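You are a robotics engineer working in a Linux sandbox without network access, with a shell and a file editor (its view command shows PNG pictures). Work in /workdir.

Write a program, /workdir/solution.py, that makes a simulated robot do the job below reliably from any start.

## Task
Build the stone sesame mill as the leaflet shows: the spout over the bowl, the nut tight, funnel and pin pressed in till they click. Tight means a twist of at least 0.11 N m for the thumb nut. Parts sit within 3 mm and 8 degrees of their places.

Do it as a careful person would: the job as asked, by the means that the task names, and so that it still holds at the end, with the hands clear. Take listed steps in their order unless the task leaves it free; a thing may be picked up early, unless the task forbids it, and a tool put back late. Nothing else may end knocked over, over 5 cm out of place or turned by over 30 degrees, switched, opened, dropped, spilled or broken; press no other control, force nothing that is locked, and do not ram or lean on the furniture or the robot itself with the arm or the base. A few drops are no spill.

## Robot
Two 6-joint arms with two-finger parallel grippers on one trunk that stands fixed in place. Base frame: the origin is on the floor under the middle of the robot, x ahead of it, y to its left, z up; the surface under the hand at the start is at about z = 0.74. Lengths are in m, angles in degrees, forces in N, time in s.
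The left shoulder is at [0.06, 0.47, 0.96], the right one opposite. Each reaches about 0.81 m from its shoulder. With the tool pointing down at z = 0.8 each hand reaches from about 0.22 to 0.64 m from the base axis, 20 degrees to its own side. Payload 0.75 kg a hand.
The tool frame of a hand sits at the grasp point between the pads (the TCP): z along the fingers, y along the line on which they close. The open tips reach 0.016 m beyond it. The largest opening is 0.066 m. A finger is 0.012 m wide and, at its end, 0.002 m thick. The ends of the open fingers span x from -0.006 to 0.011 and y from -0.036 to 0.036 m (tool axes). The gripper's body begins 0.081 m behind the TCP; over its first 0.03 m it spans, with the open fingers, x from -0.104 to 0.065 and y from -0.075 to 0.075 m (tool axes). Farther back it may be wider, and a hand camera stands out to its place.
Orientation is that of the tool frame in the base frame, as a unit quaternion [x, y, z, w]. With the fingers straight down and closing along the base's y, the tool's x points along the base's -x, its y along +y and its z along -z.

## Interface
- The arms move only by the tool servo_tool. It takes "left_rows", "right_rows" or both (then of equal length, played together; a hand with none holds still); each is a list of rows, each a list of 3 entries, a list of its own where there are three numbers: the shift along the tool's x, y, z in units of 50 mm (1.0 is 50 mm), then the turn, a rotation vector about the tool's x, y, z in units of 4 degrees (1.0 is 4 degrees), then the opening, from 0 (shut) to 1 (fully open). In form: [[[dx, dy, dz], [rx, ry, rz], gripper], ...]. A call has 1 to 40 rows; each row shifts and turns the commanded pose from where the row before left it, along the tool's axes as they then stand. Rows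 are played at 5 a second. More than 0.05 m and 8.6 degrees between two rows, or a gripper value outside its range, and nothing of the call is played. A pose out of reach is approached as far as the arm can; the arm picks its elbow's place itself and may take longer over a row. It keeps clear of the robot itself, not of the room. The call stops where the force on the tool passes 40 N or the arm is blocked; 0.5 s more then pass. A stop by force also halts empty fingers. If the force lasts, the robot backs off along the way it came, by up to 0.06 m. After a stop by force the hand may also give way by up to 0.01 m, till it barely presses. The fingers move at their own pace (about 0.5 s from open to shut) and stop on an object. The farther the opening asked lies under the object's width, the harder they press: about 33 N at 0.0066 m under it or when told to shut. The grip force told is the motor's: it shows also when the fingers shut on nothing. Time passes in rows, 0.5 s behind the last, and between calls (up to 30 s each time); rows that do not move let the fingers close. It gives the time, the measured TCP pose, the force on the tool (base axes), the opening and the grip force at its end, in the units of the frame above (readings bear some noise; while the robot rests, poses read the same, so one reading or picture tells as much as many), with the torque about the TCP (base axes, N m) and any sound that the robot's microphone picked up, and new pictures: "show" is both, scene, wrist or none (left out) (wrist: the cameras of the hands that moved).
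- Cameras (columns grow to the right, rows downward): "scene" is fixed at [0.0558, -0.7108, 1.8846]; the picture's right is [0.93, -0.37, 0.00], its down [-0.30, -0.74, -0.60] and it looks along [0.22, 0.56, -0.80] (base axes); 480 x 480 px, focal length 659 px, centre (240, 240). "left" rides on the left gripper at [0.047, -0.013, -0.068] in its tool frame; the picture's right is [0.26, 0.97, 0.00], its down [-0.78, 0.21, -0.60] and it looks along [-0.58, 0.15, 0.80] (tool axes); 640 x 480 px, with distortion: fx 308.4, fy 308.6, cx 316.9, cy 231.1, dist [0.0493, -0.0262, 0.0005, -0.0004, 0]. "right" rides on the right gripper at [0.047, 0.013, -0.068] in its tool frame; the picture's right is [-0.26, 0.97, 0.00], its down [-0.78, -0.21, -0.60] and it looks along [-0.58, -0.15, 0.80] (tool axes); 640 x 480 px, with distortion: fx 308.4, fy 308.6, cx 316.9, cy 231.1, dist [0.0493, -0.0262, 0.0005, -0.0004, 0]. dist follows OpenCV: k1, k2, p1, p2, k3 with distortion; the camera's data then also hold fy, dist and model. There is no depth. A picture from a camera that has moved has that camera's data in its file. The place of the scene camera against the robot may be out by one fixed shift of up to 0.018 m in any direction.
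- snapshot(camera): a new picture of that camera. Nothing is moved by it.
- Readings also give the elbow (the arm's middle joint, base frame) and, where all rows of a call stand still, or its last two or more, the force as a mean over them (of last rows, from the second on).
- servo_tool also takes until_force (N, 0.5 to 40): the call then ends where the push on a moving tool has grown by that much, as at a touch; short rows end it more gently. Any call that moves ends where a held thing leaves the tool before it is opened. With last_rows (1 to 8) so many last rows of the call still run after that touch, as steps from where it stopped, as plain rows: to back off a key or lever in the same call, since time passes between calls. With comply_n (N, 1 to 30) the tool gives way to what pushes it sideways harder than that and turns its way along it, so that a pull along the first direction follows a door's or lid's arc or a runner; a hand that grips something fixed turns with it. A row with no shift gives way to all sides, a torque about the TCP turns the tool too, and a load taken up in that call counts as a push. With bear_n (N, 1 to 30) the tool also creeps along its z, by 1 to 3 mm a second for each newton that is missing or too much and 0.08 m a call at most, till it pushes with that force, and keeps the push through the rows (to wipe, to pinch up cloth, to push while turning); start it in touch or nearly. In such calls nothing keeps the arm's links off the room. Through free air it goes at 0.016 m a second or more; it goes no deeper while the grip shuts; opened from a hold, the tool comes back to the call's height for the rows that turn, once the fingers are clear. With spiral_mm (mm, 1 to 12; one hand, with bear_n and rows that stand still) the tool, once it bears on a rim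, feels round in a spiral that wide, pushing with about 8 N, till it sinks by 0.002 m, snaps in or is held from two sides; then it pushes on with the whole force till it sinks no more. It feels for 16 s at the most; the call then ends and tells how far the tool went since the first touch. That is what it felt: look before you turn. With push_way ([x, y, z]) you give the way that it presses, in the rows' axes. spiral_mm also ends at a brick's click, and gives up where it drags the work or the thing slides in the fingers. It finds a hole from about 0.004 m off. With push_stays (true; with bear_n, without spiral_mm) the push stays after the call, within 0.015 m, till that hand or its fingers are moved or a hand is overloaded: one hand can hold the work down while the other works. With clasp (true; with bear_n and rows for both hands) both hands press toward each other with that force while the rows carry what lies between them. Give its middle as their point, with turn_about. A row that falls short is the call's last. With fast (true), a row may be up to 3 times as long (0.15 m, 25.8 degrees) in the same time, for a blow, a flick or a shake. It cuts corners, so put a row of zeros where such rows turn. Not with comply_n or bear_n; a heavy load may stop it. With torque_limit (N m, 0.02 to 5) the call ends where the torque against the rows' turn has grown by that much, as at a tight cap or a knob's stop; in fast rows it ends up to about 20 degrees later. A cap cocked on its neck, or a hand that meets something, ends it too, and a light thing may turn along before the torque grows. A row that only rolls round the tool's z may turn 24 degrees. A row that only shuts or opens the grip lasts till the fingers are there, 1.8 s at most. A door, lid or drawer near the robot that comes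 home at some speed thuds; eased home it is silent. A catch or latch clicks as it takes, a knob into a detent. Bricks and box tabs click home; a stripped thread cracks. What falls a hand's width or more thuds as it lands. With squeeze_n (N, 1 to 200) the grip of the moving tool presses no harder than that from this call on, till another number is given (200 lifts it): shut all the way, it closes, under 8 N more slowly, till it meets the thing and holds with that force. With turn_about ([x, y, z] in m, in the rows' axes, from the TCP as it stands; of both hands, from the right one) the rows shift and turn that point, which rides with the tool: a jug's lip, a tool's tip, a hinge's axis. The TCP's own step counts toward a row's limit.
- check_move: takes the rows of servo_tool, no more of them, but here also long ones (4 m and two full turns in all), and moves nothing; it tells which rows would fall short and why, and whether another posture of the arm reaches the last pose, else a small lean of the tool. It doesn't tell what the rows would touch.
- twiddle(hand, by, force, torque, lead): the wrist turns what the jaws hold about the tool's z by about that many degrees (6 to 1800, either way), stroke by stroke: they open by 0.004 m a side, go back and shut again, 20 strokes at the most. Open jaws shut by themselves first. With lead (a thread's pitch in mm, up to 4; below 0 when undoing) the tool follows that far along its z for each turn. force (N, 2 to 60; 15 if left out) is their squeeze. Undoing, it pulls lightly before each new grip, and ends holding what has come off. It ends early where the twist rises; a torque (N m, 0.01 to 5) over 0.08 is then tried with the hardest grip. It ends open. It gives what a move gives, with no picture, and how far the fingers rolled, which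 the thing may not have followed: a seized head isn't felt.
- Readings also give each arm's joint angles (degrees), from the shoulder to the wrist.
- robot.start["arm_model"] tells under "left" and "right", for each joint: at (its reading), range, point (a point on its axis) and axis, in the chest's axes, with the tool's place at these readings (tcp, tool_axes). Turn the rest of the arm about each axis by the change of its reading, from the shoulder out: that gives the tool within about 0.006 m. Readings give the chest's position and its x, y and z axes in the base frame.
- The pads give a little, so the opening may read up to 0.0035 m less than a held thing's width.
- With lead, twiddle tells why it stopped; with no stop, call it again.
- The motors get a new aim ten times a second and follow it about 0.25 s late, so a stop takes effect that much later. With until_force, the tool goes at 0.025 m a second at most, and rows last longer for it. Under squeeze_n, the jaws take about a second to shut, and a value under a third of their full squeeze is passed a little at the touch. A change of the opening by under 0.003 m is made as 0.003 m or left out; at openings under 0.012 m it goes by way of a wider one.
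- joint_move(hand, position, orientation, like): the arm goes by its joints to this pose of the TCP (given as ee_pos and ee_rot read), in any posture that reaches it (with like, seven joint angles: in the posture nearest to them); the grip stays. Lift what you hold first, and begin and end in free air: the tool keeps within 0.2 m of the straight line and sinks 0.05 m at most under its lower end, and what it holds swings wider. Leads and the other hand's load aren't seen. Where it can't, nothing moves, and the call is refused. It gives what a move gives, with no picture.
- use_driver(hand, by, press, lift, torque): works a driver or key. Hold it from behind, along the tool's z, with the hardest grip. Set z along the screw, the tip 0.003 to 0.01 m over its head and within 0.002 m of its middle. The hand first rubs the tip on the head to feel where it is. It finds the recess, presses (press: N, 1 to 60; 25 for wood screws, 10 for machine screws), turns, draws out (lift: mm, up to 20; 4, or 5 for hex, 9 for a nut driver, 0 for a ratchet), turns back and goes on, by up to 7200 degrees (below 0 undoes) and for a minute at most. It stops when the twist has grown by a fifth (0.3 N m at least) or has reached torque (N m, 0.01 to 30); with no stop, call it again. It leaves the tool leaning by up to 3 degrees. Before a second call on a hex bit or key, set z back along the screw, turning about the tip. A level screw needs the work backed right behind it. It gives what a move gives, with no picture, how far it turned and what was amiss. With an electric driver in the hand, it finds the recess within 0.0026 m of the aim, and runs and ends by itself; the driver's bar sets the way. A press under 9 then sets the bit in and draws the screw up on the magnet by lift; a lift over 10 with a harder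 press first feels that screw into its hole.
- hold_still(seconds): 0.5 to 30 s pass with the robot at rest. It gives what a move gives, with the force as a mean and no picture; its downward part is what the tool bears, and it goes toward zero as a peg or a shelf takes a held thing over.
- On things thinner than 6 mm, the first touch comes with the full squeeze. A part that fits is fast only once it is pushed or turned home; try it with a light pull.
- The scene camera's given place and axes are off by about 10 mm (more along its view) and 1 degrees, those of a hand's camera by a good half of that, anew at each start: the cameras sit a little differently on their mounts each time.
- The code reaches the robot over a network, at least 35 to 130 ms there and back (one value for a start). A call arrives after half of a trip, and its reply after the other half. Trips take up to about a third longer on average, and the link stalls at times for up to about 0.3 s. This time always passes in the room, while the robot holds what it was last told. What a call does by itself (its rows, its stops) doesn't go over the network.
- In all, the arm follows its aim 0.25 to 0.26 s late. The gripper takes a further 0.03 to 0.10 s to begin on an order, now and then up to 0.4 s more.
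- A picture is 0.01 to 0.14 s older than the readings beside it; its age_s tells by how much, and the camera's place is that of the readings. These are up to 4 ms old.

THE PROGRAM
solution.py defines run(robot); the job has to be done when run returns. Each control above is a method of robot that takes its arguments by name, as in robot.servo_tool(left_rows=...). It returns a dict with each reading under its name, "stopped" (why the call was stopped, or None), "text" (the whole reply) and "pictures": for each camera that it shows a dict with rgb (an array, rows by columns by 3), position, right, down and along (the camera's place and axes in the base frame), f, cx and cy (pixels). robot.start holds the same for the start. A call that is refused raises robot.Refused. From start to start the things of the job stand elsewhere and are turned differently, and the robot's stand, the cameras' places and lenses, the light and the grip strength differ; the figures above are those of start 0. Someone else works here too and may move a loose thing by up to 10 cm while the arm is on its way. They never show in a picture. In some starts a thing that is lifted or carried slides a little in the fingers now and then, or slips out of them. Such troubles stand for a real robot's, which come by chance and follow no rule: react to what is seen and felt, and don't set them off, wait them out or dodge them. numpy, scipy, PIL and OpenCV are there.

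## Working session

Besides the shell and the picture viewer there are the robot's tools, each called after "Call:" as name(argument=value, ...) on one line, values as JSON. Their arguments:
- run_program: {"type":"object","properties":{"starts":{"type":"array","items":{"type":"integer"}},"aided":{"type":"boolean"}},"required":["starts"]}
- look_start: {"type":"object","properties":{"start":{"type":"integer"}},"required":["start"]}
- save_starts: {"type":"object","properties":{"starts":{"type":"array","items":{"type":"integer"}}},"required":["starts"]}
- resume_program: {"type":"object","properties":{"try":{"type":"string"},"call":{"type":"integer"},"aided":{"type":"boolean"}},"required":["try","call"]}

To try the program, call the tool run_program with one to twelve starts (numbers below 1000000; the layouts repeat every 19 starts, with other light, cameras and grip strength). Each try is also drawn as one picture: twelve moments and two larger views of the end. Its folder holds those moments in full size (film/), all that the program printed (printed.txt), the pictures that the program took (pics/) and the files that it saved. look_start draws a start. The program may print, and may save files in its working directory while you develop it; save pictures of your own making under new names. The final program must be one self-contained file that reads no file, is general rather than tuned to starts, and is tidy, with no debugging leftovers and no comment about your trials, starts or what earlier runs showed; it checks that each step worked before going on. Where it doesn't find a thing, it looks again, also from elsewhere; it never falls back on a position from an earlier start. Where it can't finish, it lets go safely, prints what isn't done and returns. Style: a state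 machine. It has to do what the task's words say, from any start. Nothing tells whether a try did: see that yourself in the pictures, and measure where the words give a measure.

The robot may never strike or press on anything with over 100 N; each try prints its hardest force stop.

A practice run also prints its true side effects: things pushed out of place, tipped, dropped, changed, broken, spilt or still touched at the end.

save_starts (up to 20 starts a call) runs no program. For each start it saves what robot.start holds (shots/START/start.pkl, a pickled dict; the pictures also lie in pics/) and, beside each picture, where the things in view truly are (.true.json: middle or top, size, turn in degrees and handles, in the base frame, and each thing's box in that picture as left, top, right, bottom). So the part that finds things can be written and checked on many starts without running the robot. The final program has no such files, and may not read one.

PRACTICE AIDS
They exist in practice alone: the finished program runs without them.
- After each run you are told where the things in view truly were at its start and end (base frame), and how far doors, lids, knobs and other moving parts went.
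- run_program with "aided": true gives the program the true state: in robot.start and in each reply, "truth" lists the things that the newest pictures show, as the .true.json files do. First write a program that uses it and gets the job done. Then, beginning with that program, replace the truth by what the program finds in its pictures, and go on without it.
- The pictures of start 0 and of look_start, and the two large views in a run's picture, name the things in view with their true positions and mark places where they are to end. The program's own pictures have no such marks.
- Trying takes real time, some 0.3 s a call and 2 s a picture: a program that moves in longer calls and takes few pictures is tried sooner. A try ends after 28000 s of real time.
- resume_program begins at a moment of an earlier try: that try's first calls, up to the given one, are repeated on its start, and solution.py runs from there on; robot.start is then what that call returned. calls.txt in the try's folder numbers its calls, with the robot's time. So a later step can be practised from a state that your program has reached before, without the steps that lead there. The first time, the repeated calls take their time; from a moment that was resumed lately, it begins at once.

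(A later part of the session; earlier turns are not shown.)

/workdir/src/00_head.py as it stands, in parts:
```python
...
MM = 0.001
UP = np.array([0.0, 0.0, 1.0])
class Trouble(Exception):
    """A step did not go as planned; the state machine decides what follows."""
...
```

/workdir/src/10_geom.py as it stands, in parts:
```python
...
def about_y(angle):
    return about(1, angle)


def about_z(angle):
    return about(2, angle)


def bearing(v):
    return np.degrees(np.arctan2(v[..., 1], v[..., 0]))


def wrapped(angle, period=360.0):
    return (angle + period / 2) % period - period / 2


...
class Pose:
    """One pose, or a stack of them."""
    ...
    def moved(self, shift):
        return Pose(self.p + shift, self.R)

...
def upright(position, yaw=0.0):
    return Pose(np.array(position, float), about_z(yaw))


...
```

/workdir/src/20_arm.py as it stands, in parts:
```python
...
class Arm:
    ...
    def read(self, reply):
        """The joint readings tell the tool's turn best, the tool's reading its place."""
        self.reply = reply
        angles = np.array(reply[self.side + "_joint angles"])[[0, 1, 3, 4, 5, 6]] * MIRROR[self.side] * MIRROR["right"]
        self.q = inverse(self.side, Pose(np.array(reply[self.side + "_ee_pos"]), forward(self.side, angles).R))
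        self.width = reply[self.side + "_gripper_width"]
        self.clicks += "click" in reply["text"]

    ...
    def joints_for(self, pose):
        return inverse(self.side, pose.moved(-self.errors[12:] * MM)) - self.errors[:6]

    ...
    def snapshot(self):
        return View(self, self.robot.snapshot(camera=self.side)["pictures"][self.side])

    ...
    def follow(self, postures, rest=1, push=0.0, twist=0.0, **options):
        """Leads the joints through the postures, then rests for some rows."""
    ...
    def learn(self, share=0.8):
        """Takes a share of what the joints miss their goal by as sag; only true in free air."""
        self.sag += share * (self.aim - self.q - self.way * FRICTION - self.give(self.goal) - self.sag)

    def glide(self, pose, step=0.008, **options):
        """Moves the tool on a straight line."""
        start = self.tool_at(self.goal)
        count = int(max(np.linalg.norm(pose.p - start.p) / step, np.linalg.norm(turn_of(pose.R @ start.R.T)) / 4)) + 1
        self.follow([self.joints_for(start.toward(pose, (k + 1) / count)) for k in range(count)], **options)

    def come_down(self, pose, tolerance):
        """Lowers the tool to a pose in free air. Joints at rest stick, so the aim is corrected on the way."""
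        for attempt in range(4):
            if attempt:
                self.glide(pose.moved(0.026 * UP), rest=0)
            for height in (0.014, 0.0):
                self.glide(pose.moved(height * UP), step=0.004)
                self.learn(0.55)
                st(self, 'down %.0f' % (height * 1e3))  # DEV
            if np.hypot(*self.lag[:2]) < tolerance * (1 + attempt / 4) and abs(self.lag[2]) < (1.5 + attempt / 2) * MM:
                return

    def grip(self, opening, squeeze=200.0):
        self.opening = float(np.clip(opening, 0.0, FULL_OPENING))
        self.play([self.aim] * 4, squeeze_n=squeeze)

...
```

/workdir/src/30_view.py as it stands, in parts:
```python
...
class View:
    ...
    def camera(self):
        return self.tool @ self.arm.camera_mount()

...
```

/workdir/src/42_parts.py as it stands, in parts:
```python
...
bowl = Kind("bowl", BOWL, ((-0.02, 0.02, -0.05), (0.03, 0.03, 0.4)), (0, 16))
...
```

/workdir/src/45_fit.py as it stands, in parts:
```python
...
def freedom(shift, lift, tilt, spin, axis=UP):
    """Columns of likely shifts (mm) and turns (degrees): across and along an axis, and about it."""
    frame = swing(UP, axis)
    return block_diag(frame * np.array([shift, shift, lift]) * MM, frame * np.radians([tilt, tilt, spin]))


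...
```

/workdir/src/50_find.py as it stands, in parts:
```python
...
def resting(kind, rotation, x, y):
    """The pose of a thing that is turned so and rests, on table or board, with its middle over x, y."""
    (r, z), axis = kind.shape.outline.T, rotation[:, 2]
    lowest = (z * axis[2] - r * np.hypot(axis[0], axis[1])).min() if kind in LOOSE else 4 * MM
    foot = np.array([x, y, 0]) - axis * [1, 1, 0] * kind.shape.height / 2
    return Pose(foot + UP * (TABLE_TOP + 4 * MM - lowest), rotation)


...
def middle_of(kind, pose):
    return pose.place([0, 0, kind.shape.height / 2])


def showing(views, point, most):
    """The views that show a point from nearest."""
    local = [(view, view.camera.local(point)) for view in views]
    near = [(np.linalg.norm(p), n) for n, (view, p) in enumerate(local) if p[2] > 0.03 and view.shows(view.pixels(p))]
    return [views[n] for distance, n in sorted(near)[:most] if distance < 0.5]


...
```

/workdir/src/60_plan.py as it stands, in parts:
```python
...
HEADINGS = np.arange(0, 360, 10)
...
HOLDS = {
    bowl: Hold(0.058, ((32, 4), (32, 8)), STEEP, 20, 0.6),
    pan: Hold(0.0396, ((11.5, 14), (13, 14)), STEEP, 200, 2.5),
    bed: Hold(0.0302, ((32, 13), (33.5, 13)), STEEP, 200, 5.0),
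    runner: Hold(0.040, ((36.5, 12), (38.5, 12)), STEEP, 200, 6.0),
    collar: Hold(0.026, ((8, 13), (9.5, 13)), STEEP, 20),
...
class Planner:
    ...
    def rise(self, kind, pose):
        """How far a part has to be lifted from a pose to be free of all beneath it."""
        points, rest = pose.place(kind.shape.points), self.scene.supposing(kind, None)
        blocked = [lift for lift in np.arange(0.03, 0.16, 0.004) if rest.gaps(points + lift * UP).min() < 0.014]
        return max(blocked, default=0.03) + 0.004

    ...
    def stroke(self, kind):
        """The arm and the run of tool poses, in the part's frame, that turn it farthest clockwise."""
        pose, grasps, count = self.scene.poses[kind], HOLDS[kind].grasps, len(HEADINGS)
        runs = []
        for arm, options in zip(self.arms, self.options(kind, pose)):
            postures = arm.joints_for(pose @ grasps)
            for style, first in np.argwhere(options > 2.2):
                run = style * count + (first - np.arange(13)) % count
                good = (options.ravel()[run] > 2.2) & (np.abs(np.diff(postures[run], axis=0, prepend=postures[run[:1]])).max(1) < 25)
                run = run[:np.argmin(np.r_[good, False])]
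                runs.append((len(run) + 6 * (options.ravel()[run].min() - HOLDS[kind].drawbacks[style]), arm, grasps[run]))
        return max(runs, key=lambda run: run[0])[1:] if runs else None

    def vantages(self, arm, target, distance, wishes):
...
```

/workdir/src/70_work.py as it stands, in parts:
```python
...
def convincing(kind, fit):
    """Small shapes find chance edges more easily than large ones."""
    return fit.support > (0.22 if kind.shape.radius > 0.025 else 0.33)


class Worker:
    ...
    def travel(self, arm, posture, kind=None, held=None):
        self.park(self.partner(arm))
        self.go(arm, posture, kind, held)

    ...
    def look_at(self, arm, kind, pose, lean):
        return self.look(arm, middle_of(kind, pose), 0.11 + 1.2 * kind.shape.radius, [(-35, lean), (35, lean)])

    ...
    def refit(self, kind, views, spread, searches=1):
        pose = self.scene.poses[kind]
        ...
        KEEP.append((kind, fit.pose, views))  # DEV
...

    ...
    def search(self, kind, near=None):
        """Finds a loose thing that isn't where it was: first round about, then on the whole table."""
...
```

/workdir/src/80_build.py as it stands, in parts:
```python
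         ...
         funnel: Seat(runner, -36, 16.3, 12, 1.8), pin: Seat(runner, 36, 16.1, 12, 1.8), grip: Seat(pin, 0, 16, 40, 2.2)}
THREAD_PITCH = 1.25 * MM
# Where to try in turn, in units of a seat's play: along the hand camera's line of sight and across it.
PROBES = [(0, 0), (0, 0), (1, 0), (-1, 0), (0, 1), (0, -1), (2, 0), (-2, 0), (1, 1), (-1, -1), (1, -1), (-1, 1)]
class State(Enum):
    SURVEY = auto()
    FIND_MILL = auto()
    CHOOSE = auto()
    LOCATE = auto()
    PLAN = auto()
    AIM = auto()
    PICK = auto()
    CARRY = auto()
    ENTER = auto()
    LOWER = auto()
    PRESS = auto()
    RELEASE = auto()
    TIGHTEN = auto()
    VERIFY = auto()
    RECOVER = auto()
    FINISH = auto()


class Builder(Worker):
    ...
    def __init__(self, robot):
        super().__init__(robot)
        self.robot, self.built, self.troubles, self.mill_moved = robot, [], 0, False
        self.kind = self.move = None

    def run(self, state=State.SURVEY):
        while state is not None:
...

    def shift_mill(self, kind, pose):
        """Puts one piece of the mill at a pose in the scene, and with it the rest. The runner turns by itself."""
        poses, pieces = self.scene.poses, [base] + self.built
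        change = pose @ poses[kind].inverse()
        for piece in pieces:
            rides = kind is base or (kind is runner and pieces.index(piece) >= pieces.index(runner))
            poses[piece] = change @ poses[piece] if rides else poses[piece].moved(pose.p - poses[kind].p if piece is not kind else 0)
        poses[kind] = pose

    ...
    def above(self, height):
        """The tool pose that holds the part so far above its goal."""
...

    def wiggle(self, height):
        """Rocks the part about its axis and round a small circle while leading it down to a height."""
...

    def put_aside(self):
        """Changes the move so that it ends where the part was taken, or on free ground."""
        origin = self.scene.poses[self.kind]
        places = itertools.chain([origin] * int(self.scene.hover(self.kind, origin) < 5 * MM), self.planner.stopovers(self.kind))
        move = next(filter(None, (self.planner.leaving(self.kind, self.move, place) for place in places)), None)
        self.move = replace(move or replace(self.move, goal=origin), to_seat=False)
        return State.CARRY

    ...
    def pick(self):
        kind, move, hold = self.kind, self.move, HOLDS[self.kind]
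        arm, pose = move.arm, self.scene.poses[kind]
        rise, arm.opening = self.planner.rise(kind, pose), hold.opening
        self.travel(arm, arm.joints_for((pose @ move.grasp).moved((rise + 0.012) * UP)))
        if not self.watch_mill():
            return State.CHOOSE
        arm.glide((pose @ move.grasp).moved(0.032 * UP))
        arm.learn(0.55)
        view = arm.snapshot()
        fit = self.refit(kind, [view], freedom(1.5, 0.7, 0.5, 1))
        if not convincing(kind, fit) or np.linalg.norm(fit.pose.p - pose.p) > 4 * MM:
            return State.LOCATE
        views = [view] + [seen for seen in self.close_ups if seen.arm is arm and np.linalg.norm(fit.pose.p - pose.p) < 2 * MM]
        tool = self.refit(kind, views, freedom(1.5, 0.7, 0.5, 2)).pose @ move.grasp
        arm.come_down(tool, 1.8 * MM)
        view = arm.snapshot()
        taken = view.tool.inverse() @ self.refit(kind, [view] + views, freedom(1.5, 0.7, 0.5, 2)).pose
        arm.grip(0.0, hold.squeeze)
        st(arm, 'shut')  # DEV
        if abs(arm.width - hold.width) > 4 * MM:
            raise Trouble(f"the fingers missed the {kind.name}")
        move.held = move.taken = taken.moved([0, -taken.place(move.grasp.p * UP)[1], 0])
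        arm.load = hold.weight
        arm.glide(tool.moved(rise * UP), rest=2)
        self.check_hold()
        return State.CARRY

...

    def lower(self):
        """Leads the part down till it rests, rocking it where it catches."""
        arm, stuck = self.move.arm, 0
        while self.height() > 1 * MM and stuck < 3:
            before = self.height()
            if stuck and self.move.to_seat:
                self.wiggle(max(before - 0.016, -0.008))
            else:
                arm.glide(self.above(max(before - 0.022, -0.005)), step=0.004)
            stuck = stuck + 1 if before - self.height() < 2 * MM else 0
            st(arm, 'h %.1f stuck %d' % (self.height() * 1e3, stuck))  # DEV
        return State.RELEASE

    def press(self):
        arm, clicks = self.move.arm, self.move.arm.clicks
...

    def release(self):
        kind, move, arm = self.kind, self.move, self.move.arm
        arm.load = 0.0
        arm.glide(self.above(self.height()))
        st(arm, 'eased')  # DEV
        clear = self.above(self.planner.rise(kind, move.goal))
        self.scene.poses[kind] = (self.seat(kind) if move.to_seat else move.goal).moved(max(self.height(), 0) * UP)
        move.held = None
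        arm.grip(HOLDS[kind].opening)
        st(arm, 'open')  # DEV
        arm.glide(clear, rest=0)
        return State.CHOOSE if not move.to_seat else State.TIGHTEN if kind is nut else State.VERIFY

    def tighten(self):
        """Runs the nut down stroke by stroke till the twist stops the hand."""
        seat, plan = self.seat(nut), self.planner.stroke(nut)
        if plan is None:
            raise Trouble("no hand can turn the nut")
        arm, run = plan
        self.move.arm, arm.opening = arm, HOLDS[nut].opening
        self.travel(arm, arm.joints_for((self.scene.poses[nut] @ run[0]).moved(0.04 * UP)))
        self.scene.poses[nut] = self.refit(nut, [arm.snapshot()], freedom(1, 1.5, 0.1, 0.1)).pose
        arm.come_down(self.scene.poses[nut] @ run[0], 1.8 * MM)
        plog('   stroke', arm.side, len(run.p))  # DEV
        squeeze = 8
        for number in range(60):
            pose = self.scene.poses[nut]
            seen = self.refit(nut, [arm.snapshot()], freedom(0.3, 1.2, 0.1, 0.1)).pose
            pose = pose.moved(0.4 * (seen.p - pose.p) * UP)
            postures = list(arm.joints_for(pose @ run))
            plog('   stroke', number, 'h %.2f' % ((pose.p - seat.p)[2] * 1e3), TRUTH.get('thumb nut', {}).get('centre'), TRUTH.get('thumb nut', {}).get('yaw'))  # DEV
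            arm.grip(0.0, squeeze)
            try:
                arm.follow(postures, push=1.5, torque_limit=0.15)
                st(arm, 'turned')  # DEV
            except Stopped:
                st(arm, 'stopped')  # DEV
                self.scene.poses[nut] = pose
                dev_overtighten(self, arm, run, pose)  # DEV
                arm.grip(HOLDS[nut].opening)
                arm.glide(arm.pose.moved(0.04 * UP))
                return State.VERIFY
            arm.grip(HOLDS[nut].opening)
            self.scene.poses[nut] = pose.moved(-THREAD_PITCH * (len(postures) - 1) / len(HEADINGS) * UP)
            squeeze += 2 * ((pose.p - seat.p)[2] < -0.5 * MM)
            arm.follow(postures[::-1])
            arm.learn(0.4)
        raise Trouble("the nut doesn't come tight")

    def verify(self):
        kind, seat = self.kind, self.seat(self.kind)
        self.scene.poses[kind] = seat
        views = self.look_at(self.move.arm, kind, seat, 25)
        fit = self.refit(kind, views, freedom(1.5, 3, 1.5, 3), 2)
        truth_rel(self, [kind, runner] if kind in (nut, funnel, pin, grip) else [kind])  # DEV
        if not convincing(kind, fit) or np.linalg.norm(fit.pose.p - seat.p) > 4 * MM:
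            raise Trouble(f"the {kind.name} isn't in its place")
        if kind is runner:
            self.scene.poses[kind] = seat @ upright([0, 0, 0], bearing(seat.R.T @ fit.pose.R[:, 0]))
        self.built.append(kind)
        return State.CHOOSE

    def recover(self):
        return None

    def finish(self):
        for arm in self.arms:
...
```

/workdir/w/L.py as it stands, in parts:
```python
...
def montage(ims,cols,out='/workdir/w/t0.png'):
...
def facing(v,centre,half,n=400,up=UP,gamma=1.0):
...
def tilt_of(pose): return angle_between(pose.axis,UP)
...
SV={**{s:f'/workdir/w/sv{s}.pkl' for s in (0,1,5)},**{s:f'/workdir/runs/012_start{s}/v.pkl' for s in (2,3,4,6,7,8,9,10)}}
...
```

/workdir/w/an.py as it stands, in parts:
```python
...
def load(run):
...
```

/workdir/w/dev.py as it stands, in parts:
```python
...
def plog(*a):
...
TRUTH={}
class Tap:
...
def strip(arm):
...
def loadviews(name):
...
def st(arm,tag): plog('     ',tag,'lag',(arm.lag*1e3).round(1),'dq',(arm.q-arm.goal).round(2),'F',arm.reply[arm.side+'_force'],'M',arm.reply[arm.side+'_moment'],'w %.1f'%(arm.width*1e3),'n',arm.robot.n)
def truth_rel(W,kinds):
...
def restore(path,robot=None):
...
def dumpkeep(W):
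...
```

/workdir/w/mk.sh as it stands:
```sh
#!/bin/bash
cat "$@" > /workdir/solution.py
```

Call:
resume_program(try="020_start3", call=383, aided=true)

```text
start 3: the program ran to its end; ended at 1642 s after 256 calls; force stops 0; side effects: none; picture: runs/022_start3/film.png
truly, at the start (base frame, m): mill base middle [0.42, 0.008, 0.826], turned -89.0 degrees; sesame bowl middle [0.26, 0.041, 0.757], turned -34.0 degrees; catch pan middle [0.325, 0.344, 0.756], turned -91.0 degrees; furrowed millstone middle [0.533, 0.381, 0.764], turned -166.0 degrees; runner stone middle [0.491, 0.231, 0.769], turned 93.0 degrees; brass collar middle [0.484, -0.178, 0.754], turned 14.0 degrees; wooden grip middle [0.454, -0.367, 0.771], turned 6.0 degrees; thumb nut middle [0.272, -0.042, 0.748], turned 12.0 degrees; copper funnel middle [0.27, -0.095, 0.752], turned 47.0 degrees; handle pin middle [0.379, -0.287, 0.756], turned -44.0 degrees; mill fittings board middle [0.405, -0.265, 0.751], turned -90.0 degrees; millstone board middle [0.376, 0.332, 0.744], turned -91.0 degrees; sesame mill leaflet middle [0.693, 0.034, 0.873], turned -96.0 degrees
truly, at the end (base frame, m): mill base middle [0.42, 0.008, 0.826], turned -89.0 degrees; sesame bowl middle [0.422, -0.067, 0.779], turned 62.0 degrees; catch pan middle [0.42, 0.029, 0.814], turned -90.0 degrees; furrowed millstone middle [0.42, 0.043, 0.838], turned 91.0 degrees; runner stone middle [0.42, 0.043, 0.865], turned 72.0 degrees; brass collar middle [0.42, 0.043, 0.892], turned -50.0 degrees; wooden grip middle [0.454, -0.367, 0.771], turned 6.0 degrees; thumb nut middle [0.42, 0.043, 0.908], turned 127.0 degrees; copper funnel middle [0.27, -0.096, 0.752], turned 47.0 degrees; handle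 pin middle [0.376, -0.29, 0.756], turned -120.0 degrees; sesame mill leaflet middle [0.693, 0.034, 0.873], turned -96.0 degrees; millstone board middle [0.376, 0.332, 0.744], turned -91.0 degrees; mill fittings board middle [0.405, -0.265, 0.751], turned -90.0 degrees
```

```bash
cd /workdir; grep -v "down " runs/022_start3/log.txt | cut -c1-330
```

```text
   refit thumb nut sup 0.69 n 59 moved [ 2.4 -0.1 -0.5] [ 0. -0.  0.]
   call 306 twiddle ['fingers rolled: 100.0', 'strokes: 2']
== 100 0.06 134.0 [0.42, 0.043, 0.908] [-0.01, -0.14, -0.02]
   call 320 twiddle ['fingers rolled: 100.0', 'strokes: 2']
== 100 0.06 34.0 [0.42, 0.043, 0.907] [0.33, 0.08, 0.02]
   call 331 twiddle ['fingers rolled: 28.0', 'strokes: 2', 'stopped: the twist at the wrist rose to the torque asked for']
== 100 0.06 1.0 [0.42, 0.043, 0.907] [-0.34, -0.1, -0.02]
   call 342 twiddle ['fingers rolled: 0.0', 'strokes: 2', 'stopped: the twist at the wrist rose to the torque asked for']
== 100 0.07 -9.0 [0.42, 0.043, 0.907] [0.21, 0.0, -0.02]
   call 356 twiddle ['fingers rolled: 0.0', 'strokes: 2', 'stopped: the twist at the wrist rose to the torque asked for']
== 60 0.08 -10.0 [0.42, 0.043, 0.907] [0.01, -0.12, 0.0]
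   call 364 twiddle ['fingers rolled: 2.0', 'strokes: 3']
== 60 0.09 -11.0 [0.42, 0.043, 0.907] [0.29, 0.08, 0.0]
   call 378 twiddle ['fingers rolled: 0.0', 'strokes: 2', 'stopped: the twist at the wrist rose to the torque asked for']
== 60 0.11 -11.0 [0.42, 0.043, 0.907] [0.04, -0.12, -0.04]
   call 386 twiddle ['fingers rolled: 7.0', 'strokes: 2', 'stopped: the twist at the wrist rose to the torque asked for']
== 60 0.13 -11.0 [0.42, 0.043, 0.907] [-0.16, -0.02, 0.02]
   call 397 twiddle ['fingers rolled: 9.0', 'strokes: 3']
== 60 0.16 -11.0 [0.42, 0.043, 0.907] [0.18, 0.2, 0.01]
   call 414 twiddle ['fingers rolled: 60.0', 'strokes: 2']
== 60 0.2 -11.0 [0.42, 0.043, 0.907] [-0.25, -0.05, -0.01]
   call 428 twiddle ['fingers rolled: 60.0', 'strokes: 1']
== 60 0.25 -11.0 [0.42, 0.043, 0.907] [-0.33, -0.12, -0.03]
   call 442 twiddle ['fingers rolled: 27.0', 'strokes: 3', 'stopped: the arm has no room for the strokes']
== 60 0.3 -11.0 [0.42, 0.043, 0.907] [0.18, 0.23, 0.1]
   call 456 twiddle ['fingers rolled: 60.0', 'strokes: 1']
== 60 0.4 -11.0 [0.42, 0.043, 0.907] [0.25, 0.13, 0.02]
   call 464 twiddle ['fingers rolled: 60.0', 'strokes: 1']
== 60 0.6 -11.0 [0.42, 0.043, 0.907] [0.26, 0.15, 0.03]
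   call 475 twiddle ['fingers rolled: 0.0', 'strokes: 2', 'stopped: the twist at the wrist rose to the torque asked for']
== -40 0.05 -6.0 [0.42, 0.043, 0.907] [0.01, 0.15, -0.02]
   call 486 twiddle ['fingers rolled: 0.0', 'strokes: 2', 'stopped: the twist at the wrist rose to the torque asked for']
== -40 0.08 -3.0 [0.42, 0.043, 0.907] [0.15, 0.25, 0.02]
   call 500 twiddle ['fingers rolled: 0.0', 'strokes: 2', 'stopped: the twist at the wrist rose to the torque asked for']
== -40 0.11 0.0 [0.42, 0.043, 0.907] [-0.01, 0.14, 0.05]
   call 511 twiddle ['fingers rolled: -12.0', 'strokes: 2', 'stopped: the twist at the wrist rose to the torque asked for']
== -40 0.15 9.0 [0.42, 0.043, 0.907] [0.17, 0.29, 0.03]
   call 525 twiddle ['fingers rolled: -40.0', 'strokes: 1']
== -40 0.2 49.0 [0.42, 0.043, 0.907] [-0.12, -0.22, -0.04]
   call 533 twiddle ['fingers rolled: -40.0', 'strokes: 1']
== -40 0.3 89.0 [0.42, 0.043, 0.908] [-0.19, -0.29, -0.05]
   call 547 twiddle ['fingers rolled: -40.0', 'strokes: 1']
== -40 0.5 127.0 [0.42, 0.043, 0.908] [0.24, 0.11, -0.02]
```

```bash
cd /workdir; sed -n '/^PICK bowl/,/^CHOOSE bowl/p' runs/020_start9/log.txt | cut -c1-200;  sed -n '/^ENTER bowl/,/^CHOOSE bowl/p' runs/020_start{1,3}/log.txt | cut -c1-200
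```

```text
PICK bowl n 62 t 181
   refit base sup 0.35 n 149 moved [ 0.  -1.8  0.4] [-0.1  0.1  0.1]
   refit bowl sup 0.68 n 204 moved [-0.4  0.2 -0.4] [ 0.2  0.2 -0. ]
   refit bowl sup 0.62 n 520 moved [-0.2 -0.1  0. ] [-0.  0. -0.]
      down 14 lag [-0.8 -0.2  0.6] dq [ 0.14 -0.22  0.08 -0.49  0.15  0.71] F [2.9, -0.4, 5.0] M [0.02, 0.27, 0.13] w 66.0 n 67
      down 0 lag [-0.1  1.1  0.6] dq [ 0.12 -0.04 -0.14  0.14  0.43  0.27] F [2.3, -0.1, 5.2] M [0.04, 0.26, 0.15] w 66.0 n 68
   refit bowl sup 0.58 n 756 moved [-0.2 -0.  -0.1] [ 0.1  0.1 -0. ]
      shut lag [-0.6  1.1 -0.2] dq [ 0.17  0.08 -0.04  0.12  0.2   0.34] F [3.7, -0.7, 5.1] M [0.15, 0.31, -0.03] w 55.0 n 70
   in hand sup 0.59/0.58 [ 9.8 -0.2 36.3] moved [ 0.1 -0.1  1.1] [ 0.  -0.4 -0. ] wide [ 0.1 -0.2  1.2] [ 0.1 -0.4 -0. ] w 55.5
CARRY bowl n 72 t 198
      over lag [-2.6 -0.8 -7.5] dq [ 0.1   0.64  0.19  0.13  0.02 -0.2 ] F [-5.8, -6.9, 1.7] M [0.07, 0.06, -0.04] w 55.5 n 73
   in hand sup 0.62/0.61 [ 9.8 -0.2 36.3] moved [ 0.3 -0.2  1. ] [ 0.1 -0.2 -0. ] wide [ 0.3 -0.2  1. ] [ 0.1 -0.3 -0. ] w 55.5
   refit base sup 0.37 n 148 moved [-0.2 -1.5  0.5] [-0.1  0.   0.3]
ENTER bowl n 75 t 207
      down 14 lag [-2.1  0.6  1. ] dq [ 0.12 -0.15  0.05  0.27  0.3  -0.43] F [-0.2, 0.3, 3.3] M [-0.16, 0.23, -0.07] w 55.5 n 76
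      down 0 lag [-0.2  1.2 -1. ] dq [ 0.07  0.17 -0.12  0.07 -0.16  0.1 ] F [0.7, 1.2, 4.0] M [-0.16, 0.23, -0.03] w 55.5 n 77
      probe 0 0 h -1.2 lag [0.1 0.6 1.8] dq [ 0.1  -0.14 -0.07 -0.22  0.09  0.08] F [-0.8, 0.8, 9.4] M [-0.25, 0.32, -0.03] w 55.4 n 78
LOWER bowl n 78 t 213
RELEASE bowl n 78 t 213
      eased lag [1.8 1.2 4. ] dq [-0.   -0.03 -0.72 -0.13  0.54 -0.09] F [-8.1, -8.7, -2.2] M [0.2, -0.26, 0.08] w 55.4 n 79
      open lag [2.2 2.4 5.4] dq [ 0.02 -0.03 -1.   -0.04  0.62 -0.06] F [-4.6, -5.4, -2.2] M [0.08, -0.13, 0.05] w 66.0 n 80
VERIFY bowl n 81 t 217
   refit bowl sup 0.63 n 296 moved [1.7 2.3 1.5] [ 4.  -1.7  0.1]
   TRUTH base [0.453, 0.017, 0.826] -83.0 0 | sesame bowl [109.   1.  41.] yaw -154 tilt 4
CHOOSE bowl n 86 t 223
ENTER bowl n 75 t 202
      down 14 lag [0.1 0.4 2.2] dq [ 0.06 -0.22 -0.04 -0.09  0.11 -0.18] F [-4.6, -2.7, 2.3] M [-0.14, 0.04, 0.04] w 55.0 n 76
      down 0 lag [1.2 0.6 3.2] dq [ 0.04 -0.35  0.01 -0.14 -0.14 -0.05] F [2.4, 1.8, 3.5] M [-0.23, 0.19, 0.06] w 55.0 n 77
      down 14 lag [-0.3  0.3 -0.6] dq [ 0.04 -0.01  0.14  0.03 -0.18 -0.02] F [-1.5, -0.9, 3.4] M [-0.23, 0.16, 0.05] w 55.0 n 79
      down 0 lag [0.8 0.6 1.7] dq [ 0.03 -0.14 -0.07 -0.03 -0.07  0.03] F [2.4, 0.8, 4.3] M [-0.23, 0.18, 0.04] w 55.0 n 80
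      probe 0 0 h -0.5 lag [-0.5 -0.4  2.5] dq [-0.08 -0.51  0.5   0.24 -0.2  -0.2 ] F [1.3, 0.6, 10.2] M [-0.22, 0.2, 0.07] w 55.0 n 81
LOWER bowl n 81 t 212
RELEASE bowl n 81 t 212
      eased lag [-0.7 -0.   1.3] dq [-0.05 -0.12 -0.01  0.25  0.33 -0.2 ] F [-7.5, -3.7, -3.7] M [0.07, -0.25, -0.03] w 55.0 n 82
      open lag [-0.1 -0.5  1.8] dq [-0.07 -0.17 -0.04  0.06  0.31  0.18] F [-0.3, -0.4, -2.4] M [0.05, 0.12, 0.0] w 66.0 n 83
VERIFY bowl n 84 t 216
   refit bowl sup 0.59 n 307 moved [-0.7 -0.8 -0.2] [ 0.2 -0.1  0. ]
   TRUTH base [0.512, -0.094, 0.826] -96.0 0 | sesame bowl [111.  -1.  39.] yaw -10 tilt 0
CHOOSE bowl n 89 t 225
ENTER bowl n 80 t 231
      down 14 lag [0.6 1.  1.6] dq [-0.08 -0.01 -0.3   0.29  0.13 -0.17] F [1.4, 1.5, 4.0] M [-0.26, 0.2, -0.02] w 55.1 n 81
      down 0 lag [ 0.8 -0.5  0.5] dq [-0.06 -0.01 -0.09 -0.11  0.12 -0.14] F [0.9, 1.0, 3.5] M [-0.17, 0.3, -0.02] w 55.1 n 82
      probe 0 0 h -0.7 lag [ 0.4 -1.   2.3] dq [-0.06 -0.21 -0.07 -0.12  0.4   0.07] F [-4.7, -4.4, 7.8] M [-0.34, 0.26, 0.11] w 55.1 n 83
LOWER bowl n 83 t 236
RELEASE bowl n 83 t 236
      eased lag [ 0.4 -0.7  0.3] dq [-0.05 -0.07  0.07 -0.11  0.02  0.08] F [3.6, 3.8, -4.4] M [-0.18, 0.22, 0.03] w 55.1 n 84
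      open lag [ 0.4 -0.5  1. ] dq [-0.03 -0.09 -0.04 -0.11  0.14  0.1 ] F [-2.4, -2.8, -3.4] M [0.17, -0.25, 0.0] w 65.9 n 85
VERIFY bowl n 86 t 240
   refit bowl sup 0.49 n 327 moved [ 0.8 -0.4  0.2] [-0.   0.1 -0. ]
   TRUTH base [0.42, 0.008, 0.826] -89.0 0 | sesame bowl [110.   1.  39.] yaw 151 tilt 0
CHOOSE bowl n 91 t 249
```

```bash
cd /workdir; export OMP_NUM_THREADS=1; cat > w/t.py <<'EOF'
exec(open('w/L.py').read())
GT=pickle.load(open('w/gt.pkl','rb')); ims=[]
for s in range(11):
    arms,V,D=loadviews(SV[s]); V=V[:18]
    g=Pose(*GT[s]['PIN']); c=middle_of(pin,g)
    vs=showing(V,c,2); print(s,c.round(3),'tilt %.0f'%tilt_of(g),[round(np.linalg.norm(v.camera.p-c),2) for v in showing(V,c,9)])
    for v in vs: ims.append(facing(v,c,.06,200,gamma=.8)[0])
montage(ims,8)
EOF
python3 w/t.py
```

```text
0 [ 0.461 -0.157  0.755] tilt 96 [np.float64(0.35), np.float64(0.37), np.float64(0.42), np.float64(0.48)]
1 [ 0.541 -0.372  0.777] tilt 0 [np.float64(0.35), np.float64(0.35), np.float64(0.38), np.float64(0.4), np.float64(0.41), np.float64(0.45)]
2 [ 0.485 -0.293  0.757] tilt 97 [np.float64(0.33), np.float64(0.41), np.float64(0.41), np.float64(0.41), np.float64(0.44)]
3 [ 0.378 -0.286  0.758] tilt 97 [np.float64(0.35), np.float64(0.35), np.float64(0.38), np.float64(0.38), np.float64(0.41)]
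4 [ 0.411 -0.152  0.755] tilt 95 [np.float64(0.33), np.float64(0.34), np.float64(0.46), np.float64(0.5)]
5 [ 0.439 -0.157  0.757] tilt 95 [np.float64(0.35), np.float64(0.35), np.float64(0.46), np.float64(0.5)]
6 [ 0.468 -0.263  0.758] tilt 96 [np.float64(0.34), np.float64(0.37), np.float64(0.39), np.float64(0.43), np.float64(0.45)]
7 [ 0.469 -0.2    0.754] tilt 94 [np.float64(0.35), np.float64(0.37), np.float64(0.37), np.float64(0.46), np.float64(0.48), np.float64(0.5)]
8 [ 0.455 -0.367  0.755] tilt 96 [np.float64(0.35), np.float64(0.37), np.float64(0.38), np.float64(0.39), np.float64(0.39), np.float64(0.43)]
9 [ 0.387 -0.245  0.756] tilt 96 [np.float64(0.35), np.float64(0.35), np.float64(0.36), np.float64(0.4), np.float64(0.43), np.float64(0.44)]
10 [ 0.367 -0.256  0.758] tilt 94 [np.float64(0.34), np.float64(0.35), np.float64(0.35), np.float64(0.38), np.float64(0.41), np.float64(0.43)]
```

View /workdir/w/t0.png

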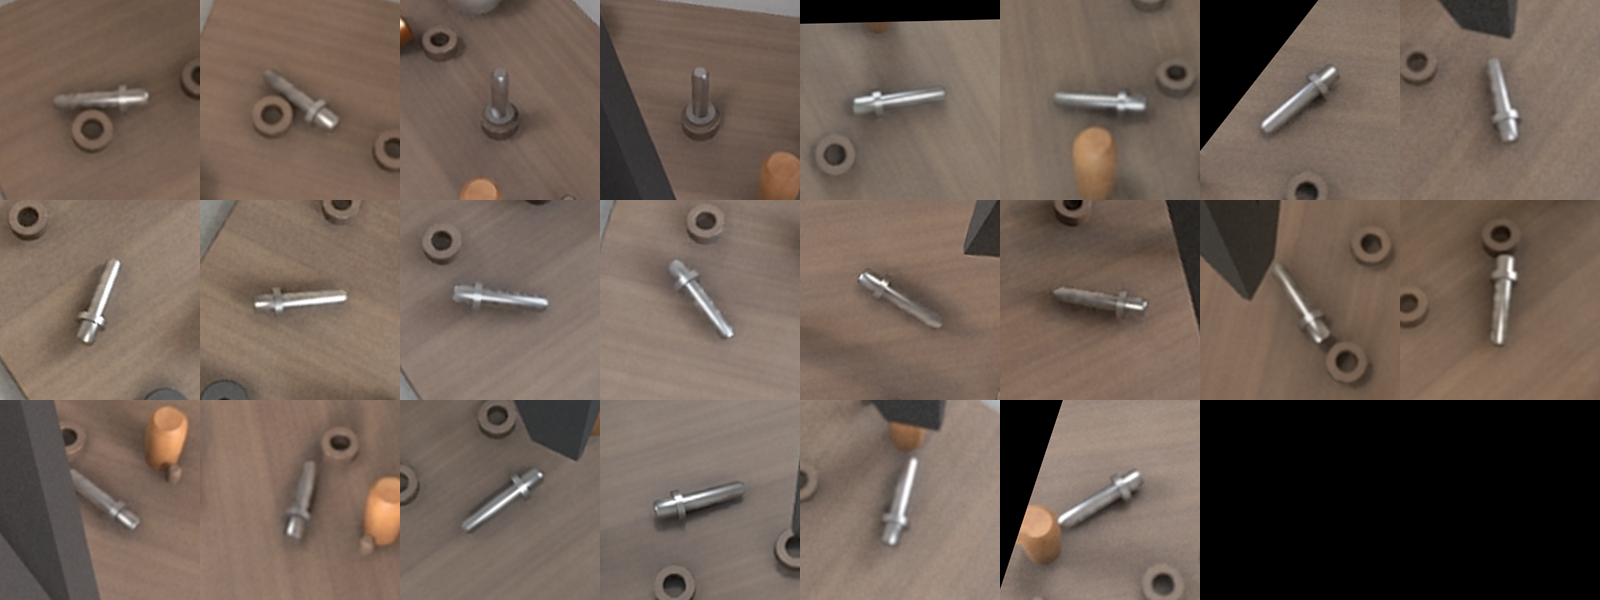

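```bash
cd /workdir; for s in 1 3; do sed -n '/^LOCATE runner/,/^CHOOSE runner/p' runs/020_start$s/log.txt | grep -v "down \|shut\|over " | cut -c1-130; grep "refit runner" runs/020_start$s/log.txt | tail -2; done
```

```text
LOCATE runner stone n 175 t 381
PLAN runner stone n 179 t 388
   move 5.2 left True lean 60 [-8.4 -3.  47.1]
AIM runner stone n 179 t 389
   refit base sup 0.38 n 69 moved [-0.1  0.4 -0.1] [0.1 0.  0.1]
PICK runner stone n 183 t 395
   refit base sup 0.45 n 98 moved [-0.5 -0.6 -0.1] [ 0.1 -0.1  0.6]
   refit runner stone sup 0.45 n 100 moved [ 0.2 -0.6  0.4] [ 0.1  0.4 -0. ]
   refit runner stone sup 0.41 n 424 moved [-0.1 -0.   0.4] [-0.1  0.2 -0.1]
   refit runner stone sup 0.40 n 552 moved [-0.1 -0.1  0.3] [0.  0.2 0. ]
   in hand sup 0.52/0.53 [36.8 -0.  32.3] moved [-0.1  0.1  0.2] [-0.3  0.  -0.1] wide [-0.1  0.1  0.2] [-0.3 -0.  -0.1] w 39.0
CARRY runner stone n 193 t 409
   in hand sup 0.48/0.51 [36.8 -0.  32.3] moved [ 0.3 -0.1 -0.4] [ 0.   0.8 -0.5] wide [ 0.3 -0.1 -0.4] [-0.5  1.1 -0.9] w 39.0
   refit base sup 0.48 n 98 moved [-0.8 -1.   0.5] [ 0.  -0.1  0.5]
ENTER runner stone n 196 t 414
      probe 0 0 h 58.8 lag [ 0.2  1.3 -1.1] dq [ 0.03 -0.06 -0.06  1.24  0.13 -0.17] F [0.5, -0.2, -0.3] M [0.19, 0.12, -0.35] w 3
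LOWER runner stone n 202 t 424
      h 41.4 stuck 0 lag [0.2 0.7 4.7] dq [ 0.02 -0.48 -0.06  0.83  0.09 -0.72] F [-0.8, 0.6, 0.3] M [0.16, 0.1, -0.38] w 39.0 n 2
      h 24.1 stuck 0 lag [ 0.6 -0.6  4.6] dq [ 0.   -0.21 -0.48  0.79  0.24 -0.72] F [0.0, 0.3, 0.1] M [0.13, 0.1, -0.35] w 38.9 n
      h 10.0 stuck 0 lag [-0.1 -0.6  7.8] dq [-0.   -0.67  0.04 -0.07  0.16 -0.04] F [1.2, 0.7, 2.4] M [0.06, 0.12, -0.38] w 38.5 
      h 2.0 stuck 0 lag [-0.4 -0.6  6.9] dq [-0.04 -0.66  0.21 -0.38  0.05  0.23] F [1.6, -1.6, 0.4] M [-0.02, 0.07, -0.34] w 38.5
      h 1.7 stuck 1 lag [-0.4 -0.5  6.6] dq [-0.02 -0.64  0.28 -0.61  0.04  0.38] F [1.4, -1.2, 0.7] M [-0.01, 0.07, -0.33] w 38.5
      h 0.2 stuck 2 lag [ 0.6 -0.5  8.1] dq [ 0.17 -0.42 -0.63  0.87  0.87 -1.07] F [13.8, -9.8, -5.5] M [0.14, 0.21, -0.46] w 38.
RELEASE runner stone n 208 t 445
      eased lag [-0.   0.1  0.1] dq [-0.09 -0.02 -0.59  2.58  0.11 -2.03] F [7.5, -8.3, -4.4] M [-0.37, 0.38, -0.14] w 38.5 n 209
      open lag [ 0.4  1.8 -0.8] dq [ 0.04 -0.09 -0.47  3.11  0.24 -0.28] F [10.0, -8.9, -3.9] M [-0.05, 0.07, -0.06] w 51.5 n 210
VERIFY runner stone n 211 t 449
   refit runner stone sup 0.39 n 270 moved [-0.1  0.3 -0. ] [-0.3  0.2  3.9]
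   TRUTH base [0.512, -0.094, 0.826] -96.0 0 | runner stone [ -0.   0. 125.] yaw 4 tilt 0
CHOOSE runner stone n 216 t 455
   refit runner stone sup 0.50 n 296 moved [ 0.   0.5 -0.7] [-0.   0.   0.5]
   refit runner stone sup 0.48 n 256 moved [-0.1 -0.2  0. ] [-0.  -0.   0.1]
LOCATE runner stone n 169 t 381
PLAN runner stone n 173 t 388
   move 5.7 left True lean 28 [-2.8 -1.  50.5]
AIM runner stone n 173 t 389
   refit base sup 0.59 n 58 moved [-0.   0.3  0.1] [ 0.   0.  -0.1]
PICK runner stone n 177 t 395
   refit base sup 0.38 n 73 moved [ 1.1  1.3 -0. ] [ 0.  -0.1 -0.4]
   refit runner stone sup 0.51 n 166 moved [-0.2  0.1  0.3] [ 0.3 -0.   0.1]
   refit runner stone sup 0.50 n 482 moved [-0.1  0.   0.2] [ 0.1 -0.   0.1]
   refit runner stone sup 0.48 n 639 moved [-0.1 -0.   0.3] [ 0.1 -0.1  0. ]
   in hand sup 0.57/0.55 [23.2 -0.  45.9] moved [-0.2  0.1 -0.2] [-0.1 -0.  -0.1] wide [-0.2  0.1 -0.2] [-0.2 -0.  -0.1] w 39.2
CARRY runner stone n 187 t 407
   in hand sup 0.58/0.57 [23.2 -0.  45.9] moved [-0.1 -0.  -0.2] [-0.1 -0.  -0.1] wide [-0.1 -0.  -0.2] [-0.   0.1 -0.1] w 39.2
   refit base sup 0.39 n 73 moved [0.3 0.8 0.6] [ 0.  -0.1 -0.2]
ENTER runner stone n 190 t 412
      probe 0 0 h 59.3 lag [-1.2  0.6 -0.7] dq [-0.04 -0.14  0.33 -0.04 -0.08  0.24] F [0.7, -1.1, 0.0] M [0.28, 0.08, -0.07] w 39
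LOWER runner stone n 199 t 424
      h 39.7 stuck 0 lag [-0.7 -0.2  2.4] dq [-0.05 -0.26 -0.03  0.01  0.18  0.18] F [1.3, -1.1, -0.4] M [0.28, 0.14, -0.07] w 39.
      h 20.7 stuck 0 lag [ 0.1 -0.6  2.9] dq [ 0.   -0.16 -0.29 -0.06  0.33  0.09] F [-0.7, 0.0, 0.5] M [0.31, 0.16, -0.16] w 38.9
      h 1.2 stuck 0 lag [-0.  -0.5  2.5] dq [ 0.01 -0.11 -0.35 -0.03  0.53  0.06] F [-1.0, 1.1, 0.3] M [0.26, 0.15, -0.06] w 38.9 
      h -0.6 stuck 1 lag [ 0.1 -0.6  4.4] dq [ 0.03 -0.37 -0.18 -0.17  0.31  0.16] F [-0.6, 0.9, 4.1] M [0.34, 0.2, -0.12] w 38.9 
RELEASE runner stone n 203 t 432
      eased lag [-0.4  0.5  0.1] dq [ 0.01 -0.09  0.12  0.01  0.06  0.43] F [4.4, -4.6, -4.9] M [-0.36, -0.12, 0.13] w 38.9 n 204
      open lag [-0.6  3.1 -0.9] dq [-0.01 -0.13  0.11  1.04  0.61 -0.03] F [-0.9, 2.3, -4.5] M [-0.26, -0.19, 0.11] w 50.8 n 205
VERIFY runner stone n 206 t 437
   refit runner stone sup 0.51 n 287 moved [-0.6 -0.  -0.4] [-0.   0.1  2.1]
   TRUTH base [0.42, 0.008, 0.826] -89.0 0 | runner stone [  0.   1. 125.] yaw -178 tilt 0
CHOOSE runner stone n 211 t 443
   refit runner stone sup 0.45 n 297 moved [-0.8 -0.  -0.3] [-0.1  0.   0.5]
   refit runner stone sup 0.58 n 255 moved [0.2 0.4 0.1] [ 0.  -0.  -0.4]
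```

```bash
cd /workdir; python3 - <<'EOF'
import re
p='src/80_build.py'; s=open(p).read()
def sub(a,b,cnt=1):
    global s
    assert s.count(a)>=1,a
    s=s.replace(a,b)
def method(name,new):
    global s
    m=re.search(r'    def %s\(self.*?(?=\n    def |\n    # ----|\Z)'%name,s,re.S); assert m,name
    s=s[:m.start()]+new.strip('\n')+'\n'+s[m.end():]
sub("THREAD_PITCH = 1.25 * MM\n","THREAD_PITCH, TIGHT = 1.25 * MM, 0.11\n")
sub("    TIGHTEN = auto()\n","    ALIGN = auto()\n    TIGHTEN = auto()\n")
sub("if abs(arm.width - hold.width) > 4 * MM:","if not max(hold.width - 8 * MM, 4 * MM) < arm.width < hold.width + 4 * MM:")
sub("    def put_aside(self):",'''    def reach_for(self, arm, grasp):
        """Brings the open fingers round the part where it sits on the mill."""
        kind, arm.opening = self.kind, HOLDS[self.kind].opening
        self.travel(arm, arm.joints_for((self.scene.poses[kind] @ grasp).moved(0.04 * UP)))
        fit = self.refit(kind, [arm.snapshot()], freedom(1, 1.5, 0.1, 0.1))
        if not convincing(kind, fit):
            raise Trouble(f"the {kind.name} isn't where it was")
        self.scene.poses[kind] = fit.pose
        arm.come_down(fit.pose @ grasp, 1.8 * MM)

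    def let_go(self, arm, rise=0.04):
        arm.load = 0.0
        arm.grip(max(HOLDS[self.kind].opening, arm.opening))
        arm.glide(arm.pose.moved(rise * UP), rest=0)

    def put_aside(self):''')
method('lower','''
    def lower(self):
        """Leads the part down till it rests, rocking it where it catches."""
        arm, stuck = self.move.arm, 0
        while self.height() > (3 if stuck else 1) * MM and stuck < 3:
            before = self.height()
            if stuck and self.move.to_seat:
                self.wiggle(max(before - 0.016, -0.008))
            else:
                arm.glide(self.above(max(before - 0.022, -0.005)), step=0.004)
            stuck = stuck + 1 if before - self.height() < 2 * MM else 0
            st(arm, 'h %.1f stuck %d' % (self.height() * 1e3, stuck))  # DEV
        return State.RELEASE
''')
method('release','''
    def release(self):
        kind, move, arm = self.kind, self.move, self.move.arm
        self.scene.poses[kind] = (self.seat(kind) if move.to_seat else move.goal).moved(max(self.height(), 0) * UP)
        arm.load = 0.0
        arm.relax(self.above(self.height() - 1 * MM))
        st(arm, 'eased')  # DEV
        move.held = None
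        self.let_go(arm, self.planner.rise(kind, move.goal))
        return State.CHOOSE if not move.to_seat else State.TIGHTEN if kind is nut else State.VERIFY

    def align(self):
        """Turns the runner by its boss till its holes are in line with the bowl."""
        arm, run = self.planner.stroke(runner)
        grasp, error = run[len(run.p) // 2], self.turned_by(runner)
        self.reach_for(arm, grasp)
        arm.grip(0.0, 20)
        arm.glide(self.scene.poses[runner] @ upright([0, 0, 0], -error) @ grasp, twist=-0.06 * np.sign(error))
        st(arm, 'aligned')  # DEV
        self.let_go(arm)
        return State.VERIFY
''')
method('tighten','''
    def tighten(self):
        """Runs the nut down stroke by stroke, lightly till the thread has caught, till it takes the twist asked for.

        The twist is what the hand reads beyond the friction of the same stroke with the nut running free.
        """
        arm, run = self.planner.stroke(nut)
        self.move.arm, turns = arm, (len(run.p) - 1) / len(HEADINGS)
        self.reach_for(arm, run[0])
        plog('   stroke', arm.side, len(run.p))  # DEV
        free, twists = [], [0.0]
        for number in range(int(11 / turns)):
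            pose, seen = self.scene.poses[nut], self.refit(nut, [arm.snapshot()], freedom(0.3, 1.2, 0.1, 0.1))
            if not convincing(nut, seen):
                raise Trouble("the thumb nut isn't on the spindle")
            pose = pose.moved(0.4 * (seen.pose.p - pose.p) * UP)
            height, postures = (pose.p - self.seat(nut).p)[2], list(arm.joints_for(pose @ run))
            if number:
                arm.grip(0.0, 8 if height > 5.5 * MM else 30)
            arm.follow(postures, push=1.5)
            reading = arm.reply[arm.side + "_moment"][2]
            free += [reading] * int(not number or height > 2 * MM)
            twists.append(reading - np.median(free))
            st(arm, 'stroke %d h %.2f twist %.2f yaw %s' % (number, height * 1e3, twists[-1], TRUTH.get('thumb nut', {}).get('yaw')))  # DEV
            if height < 2.5 * MM and min(twists[-2:]) > 1.15 * TIGHT:
                self.let_go(arm)
                return State.VERIFY
            arm.grip(HOLDS[nut].opening)
            self.scene.poses[nut] = pose.moved(-THREAD_PITCH * turns * UP)
            arm.follow(postures[::-1])
            arm.learn(0.4)
        raise Trouble("the thumb nut doesn't come tight")
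''')
method('verify','''
    def verify(self):
        kind, seat = self.kind, self.seat(self.kind)
        self.scene.poses[kind] = seat
        views = self.look_at(self.move.arm, kind, seat, 25)
        fit = self.refit(kind, views, freedom(1.5, 3, 1.5, 3), 2)
        truth_rel(self, [kind, runner] if kind in (nut, funnel, pin, grip) else [kind])  # DEV
        if not convincing(kind, fit) or np.linalg.norm(fit.pose.p - seat.p) > 3.5 * MM:
            raise Trouble(f"the {kind.name} isn't in its place")
        if kind is runner:
            self.scene.poses[kind] = seat @ upright([0, 0, 0], bearing(seat.R.T @ fit.pose.R[:, 0]))
            self.alignments += 1
            if abs(self.turned_by(runner)) > 2 and self.alignments < 4:
                return State.ALIGN
        self.built.append(kind)
        return State.CHOOSE
''')
sub("    def shift_mill(self",'''    def turned_by(self, kind):
        """How far a part is turned about the vertical from the way it belongs."""
        return wrapped(bearing(self.seat(kind).R.T @ self.scene.poses[kind].R[:, 0]), kind.period)

    def shift_mill(self''')
sub("        self.kind = self.move = None\n","        self.kind = self.move = None\n        self.alignments = 0\n")
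open(p,'w').write(s)
p='src/20_arm.py'; s=open(p).read()
sub("    def come_down(self",'''    def relax(self, pose):
        """Aims at a pose close to the present one without reversing the joints' friction."""
        self.goal = self.joints_for(pose)
        self.follow([self.goal])

    def come_down(self''')
open(p,'w').write(s)
p='src/60_plan.py'; s=open(p).read()
sub("        return max(runs, key=lambda run: run[0])[1:] if runs else None\n","""        if not runs:
            raise Trouble(f"no hand can turn the {kind.name}")
        return max(runs, key=lambda run: run[0])[1:]
""")
open(p,'w').write(s)
EOF
cat > w/e8.py <<'EOF'
def run(robot):
    robot=Tap(robot)
    path='/workdir/runs/020_start3/ck/603_RECOVER_thumb.pkl' if robot.start['left_joint angles'][0]>0 and abs(robot.start['left_ee_pos'][1])<.2 else '/workdir/runs/020_start1/ck/602_RECOVER_thumb.pkl'
    plog(path,robot.start['left_ee_pos'])
    W,state=restore(path,robot); W.alignments=0
    W.let_go(W.move.arm); W.built.append(nut); W.scene.poses[nut]=W.seat(nut)
    robot.snapshot(camera='scene'); t=TRUTH['handle pin']; plog(t)
    c=np.array(t['centre']); W.scene.poses[pin]=resting(pin,about_z(0)@about_y(t['tilt']),c[0]+.002,c[1]+.002)
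    try: W.run(State.CHOOSE)
    finally: dumpkeep(W)
EOF
python3 - <<'EOF'
exec(open('/workdir/w/L.py').read())
for p in ('020_start3/ck/603','020_start1/ck/602'):
    W,_=restore('/workdir/runs/%s_RECOVER_thumb.pkl'%p); print(W.arms[0].reply['left_joint angles'],W.arms[0].reply['left_ee_pos'])
EOF
w/mk.sh src/*.py w/dev.py w/e8.py
```

```text
[56.9, 36.2, 0.0, 65.4, -20.0, 67.2, 62.8] [0.4187, 0.0353, 0.9208]
[-3.1, -39.7, 0.0, 131.6, 24.5, 73.7, -65.3] [0.268, 0.4016, 1.0428]
```

Call:
resume_program(try="020_start3", call=603, aided=true)

```text
start 3: the program ran to its end; ended at 1646 s after 36 calls; force stops 1, the hardest at 52 N; side effects: mill upper is still touched; mill funnel is still touched; picture: runs/023_start3/film.png
truly, at the start (base frame, m): mill base middle [0.42, 0.008, 0.826], turned -89.0 degrees; sesame bowl middle [0.26, 0.041, 0.757], turned -34.0 degrees; catch pan middle [0.325, 0.344, 0.756], turned -91.0 degrees; furrowed millstone middle [0.533, 0.381, 0.764], turned -166.0 degrees; runner stone middle [0.491, 0.231, 0.769], turned 93.0 degrees; brass collar middle [0.484, -0.178, 0.754], turned 14.0 degrees; wooden grip middle [0.454, -0.367, 0.771], turned 6.0 degrees; thumb nut middle [0.272, -0.042, 0.748], turned 12.0 degrees; copper funnel middle [0.27, -0.095, 0.752], turned 47.0 degrees; handle pin middle [0.379, -0.287, 0.756], turned -44.0 degrees; mill fittings board middle [0.405, -0.265, 0.751], turned -90.0 degrees; millstone board middle [0.376, 0.332, 0.744], turned -91.0 degrees; sesame mill leaflet middle [0.693, 0.034, 0.873], turned -96.0 degrees
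truly, at the end (base frame, m): mill base middle [0.42, 0.008, 0.826], turned -89.0 degrees; sesame bowl middle [0.422, -0.067, 0.779], turned 62.0 degrees; catch pan middle [0.42, 0.029, 0.814], turned -90.0 degrees; furrowed millstone middle [0.42, 0.043, 0.838], turned 91.0 degrees; runner stone middle [0.42, 0.043, 0.865], turned 94.0 degrees; brass collar middle [0.42, 0.043, 0.892], turned -26.0 degrees; wooden grip middle [0.454, -0.367, 0.771], turned 6.0 degrees; thumb nut middle [0.42, 0.043, 0.907], turned -11.0 degrees; copper funnel middle [0.415, 0.081, 0.884], turned -167.0 degrees; handle pin middle [0.376, -0.29, 0.756], turned -120.0 degrees; sesame mill leaflet middle [0.693, 0.034, 0.873], turned -96.0 degrees; millstone board middle [0.376, 0.332, 0.744], turned -91.0 degrees; mill fittings board middle [0.405, -0.265, 0.751], turned -90.0 degrees
```

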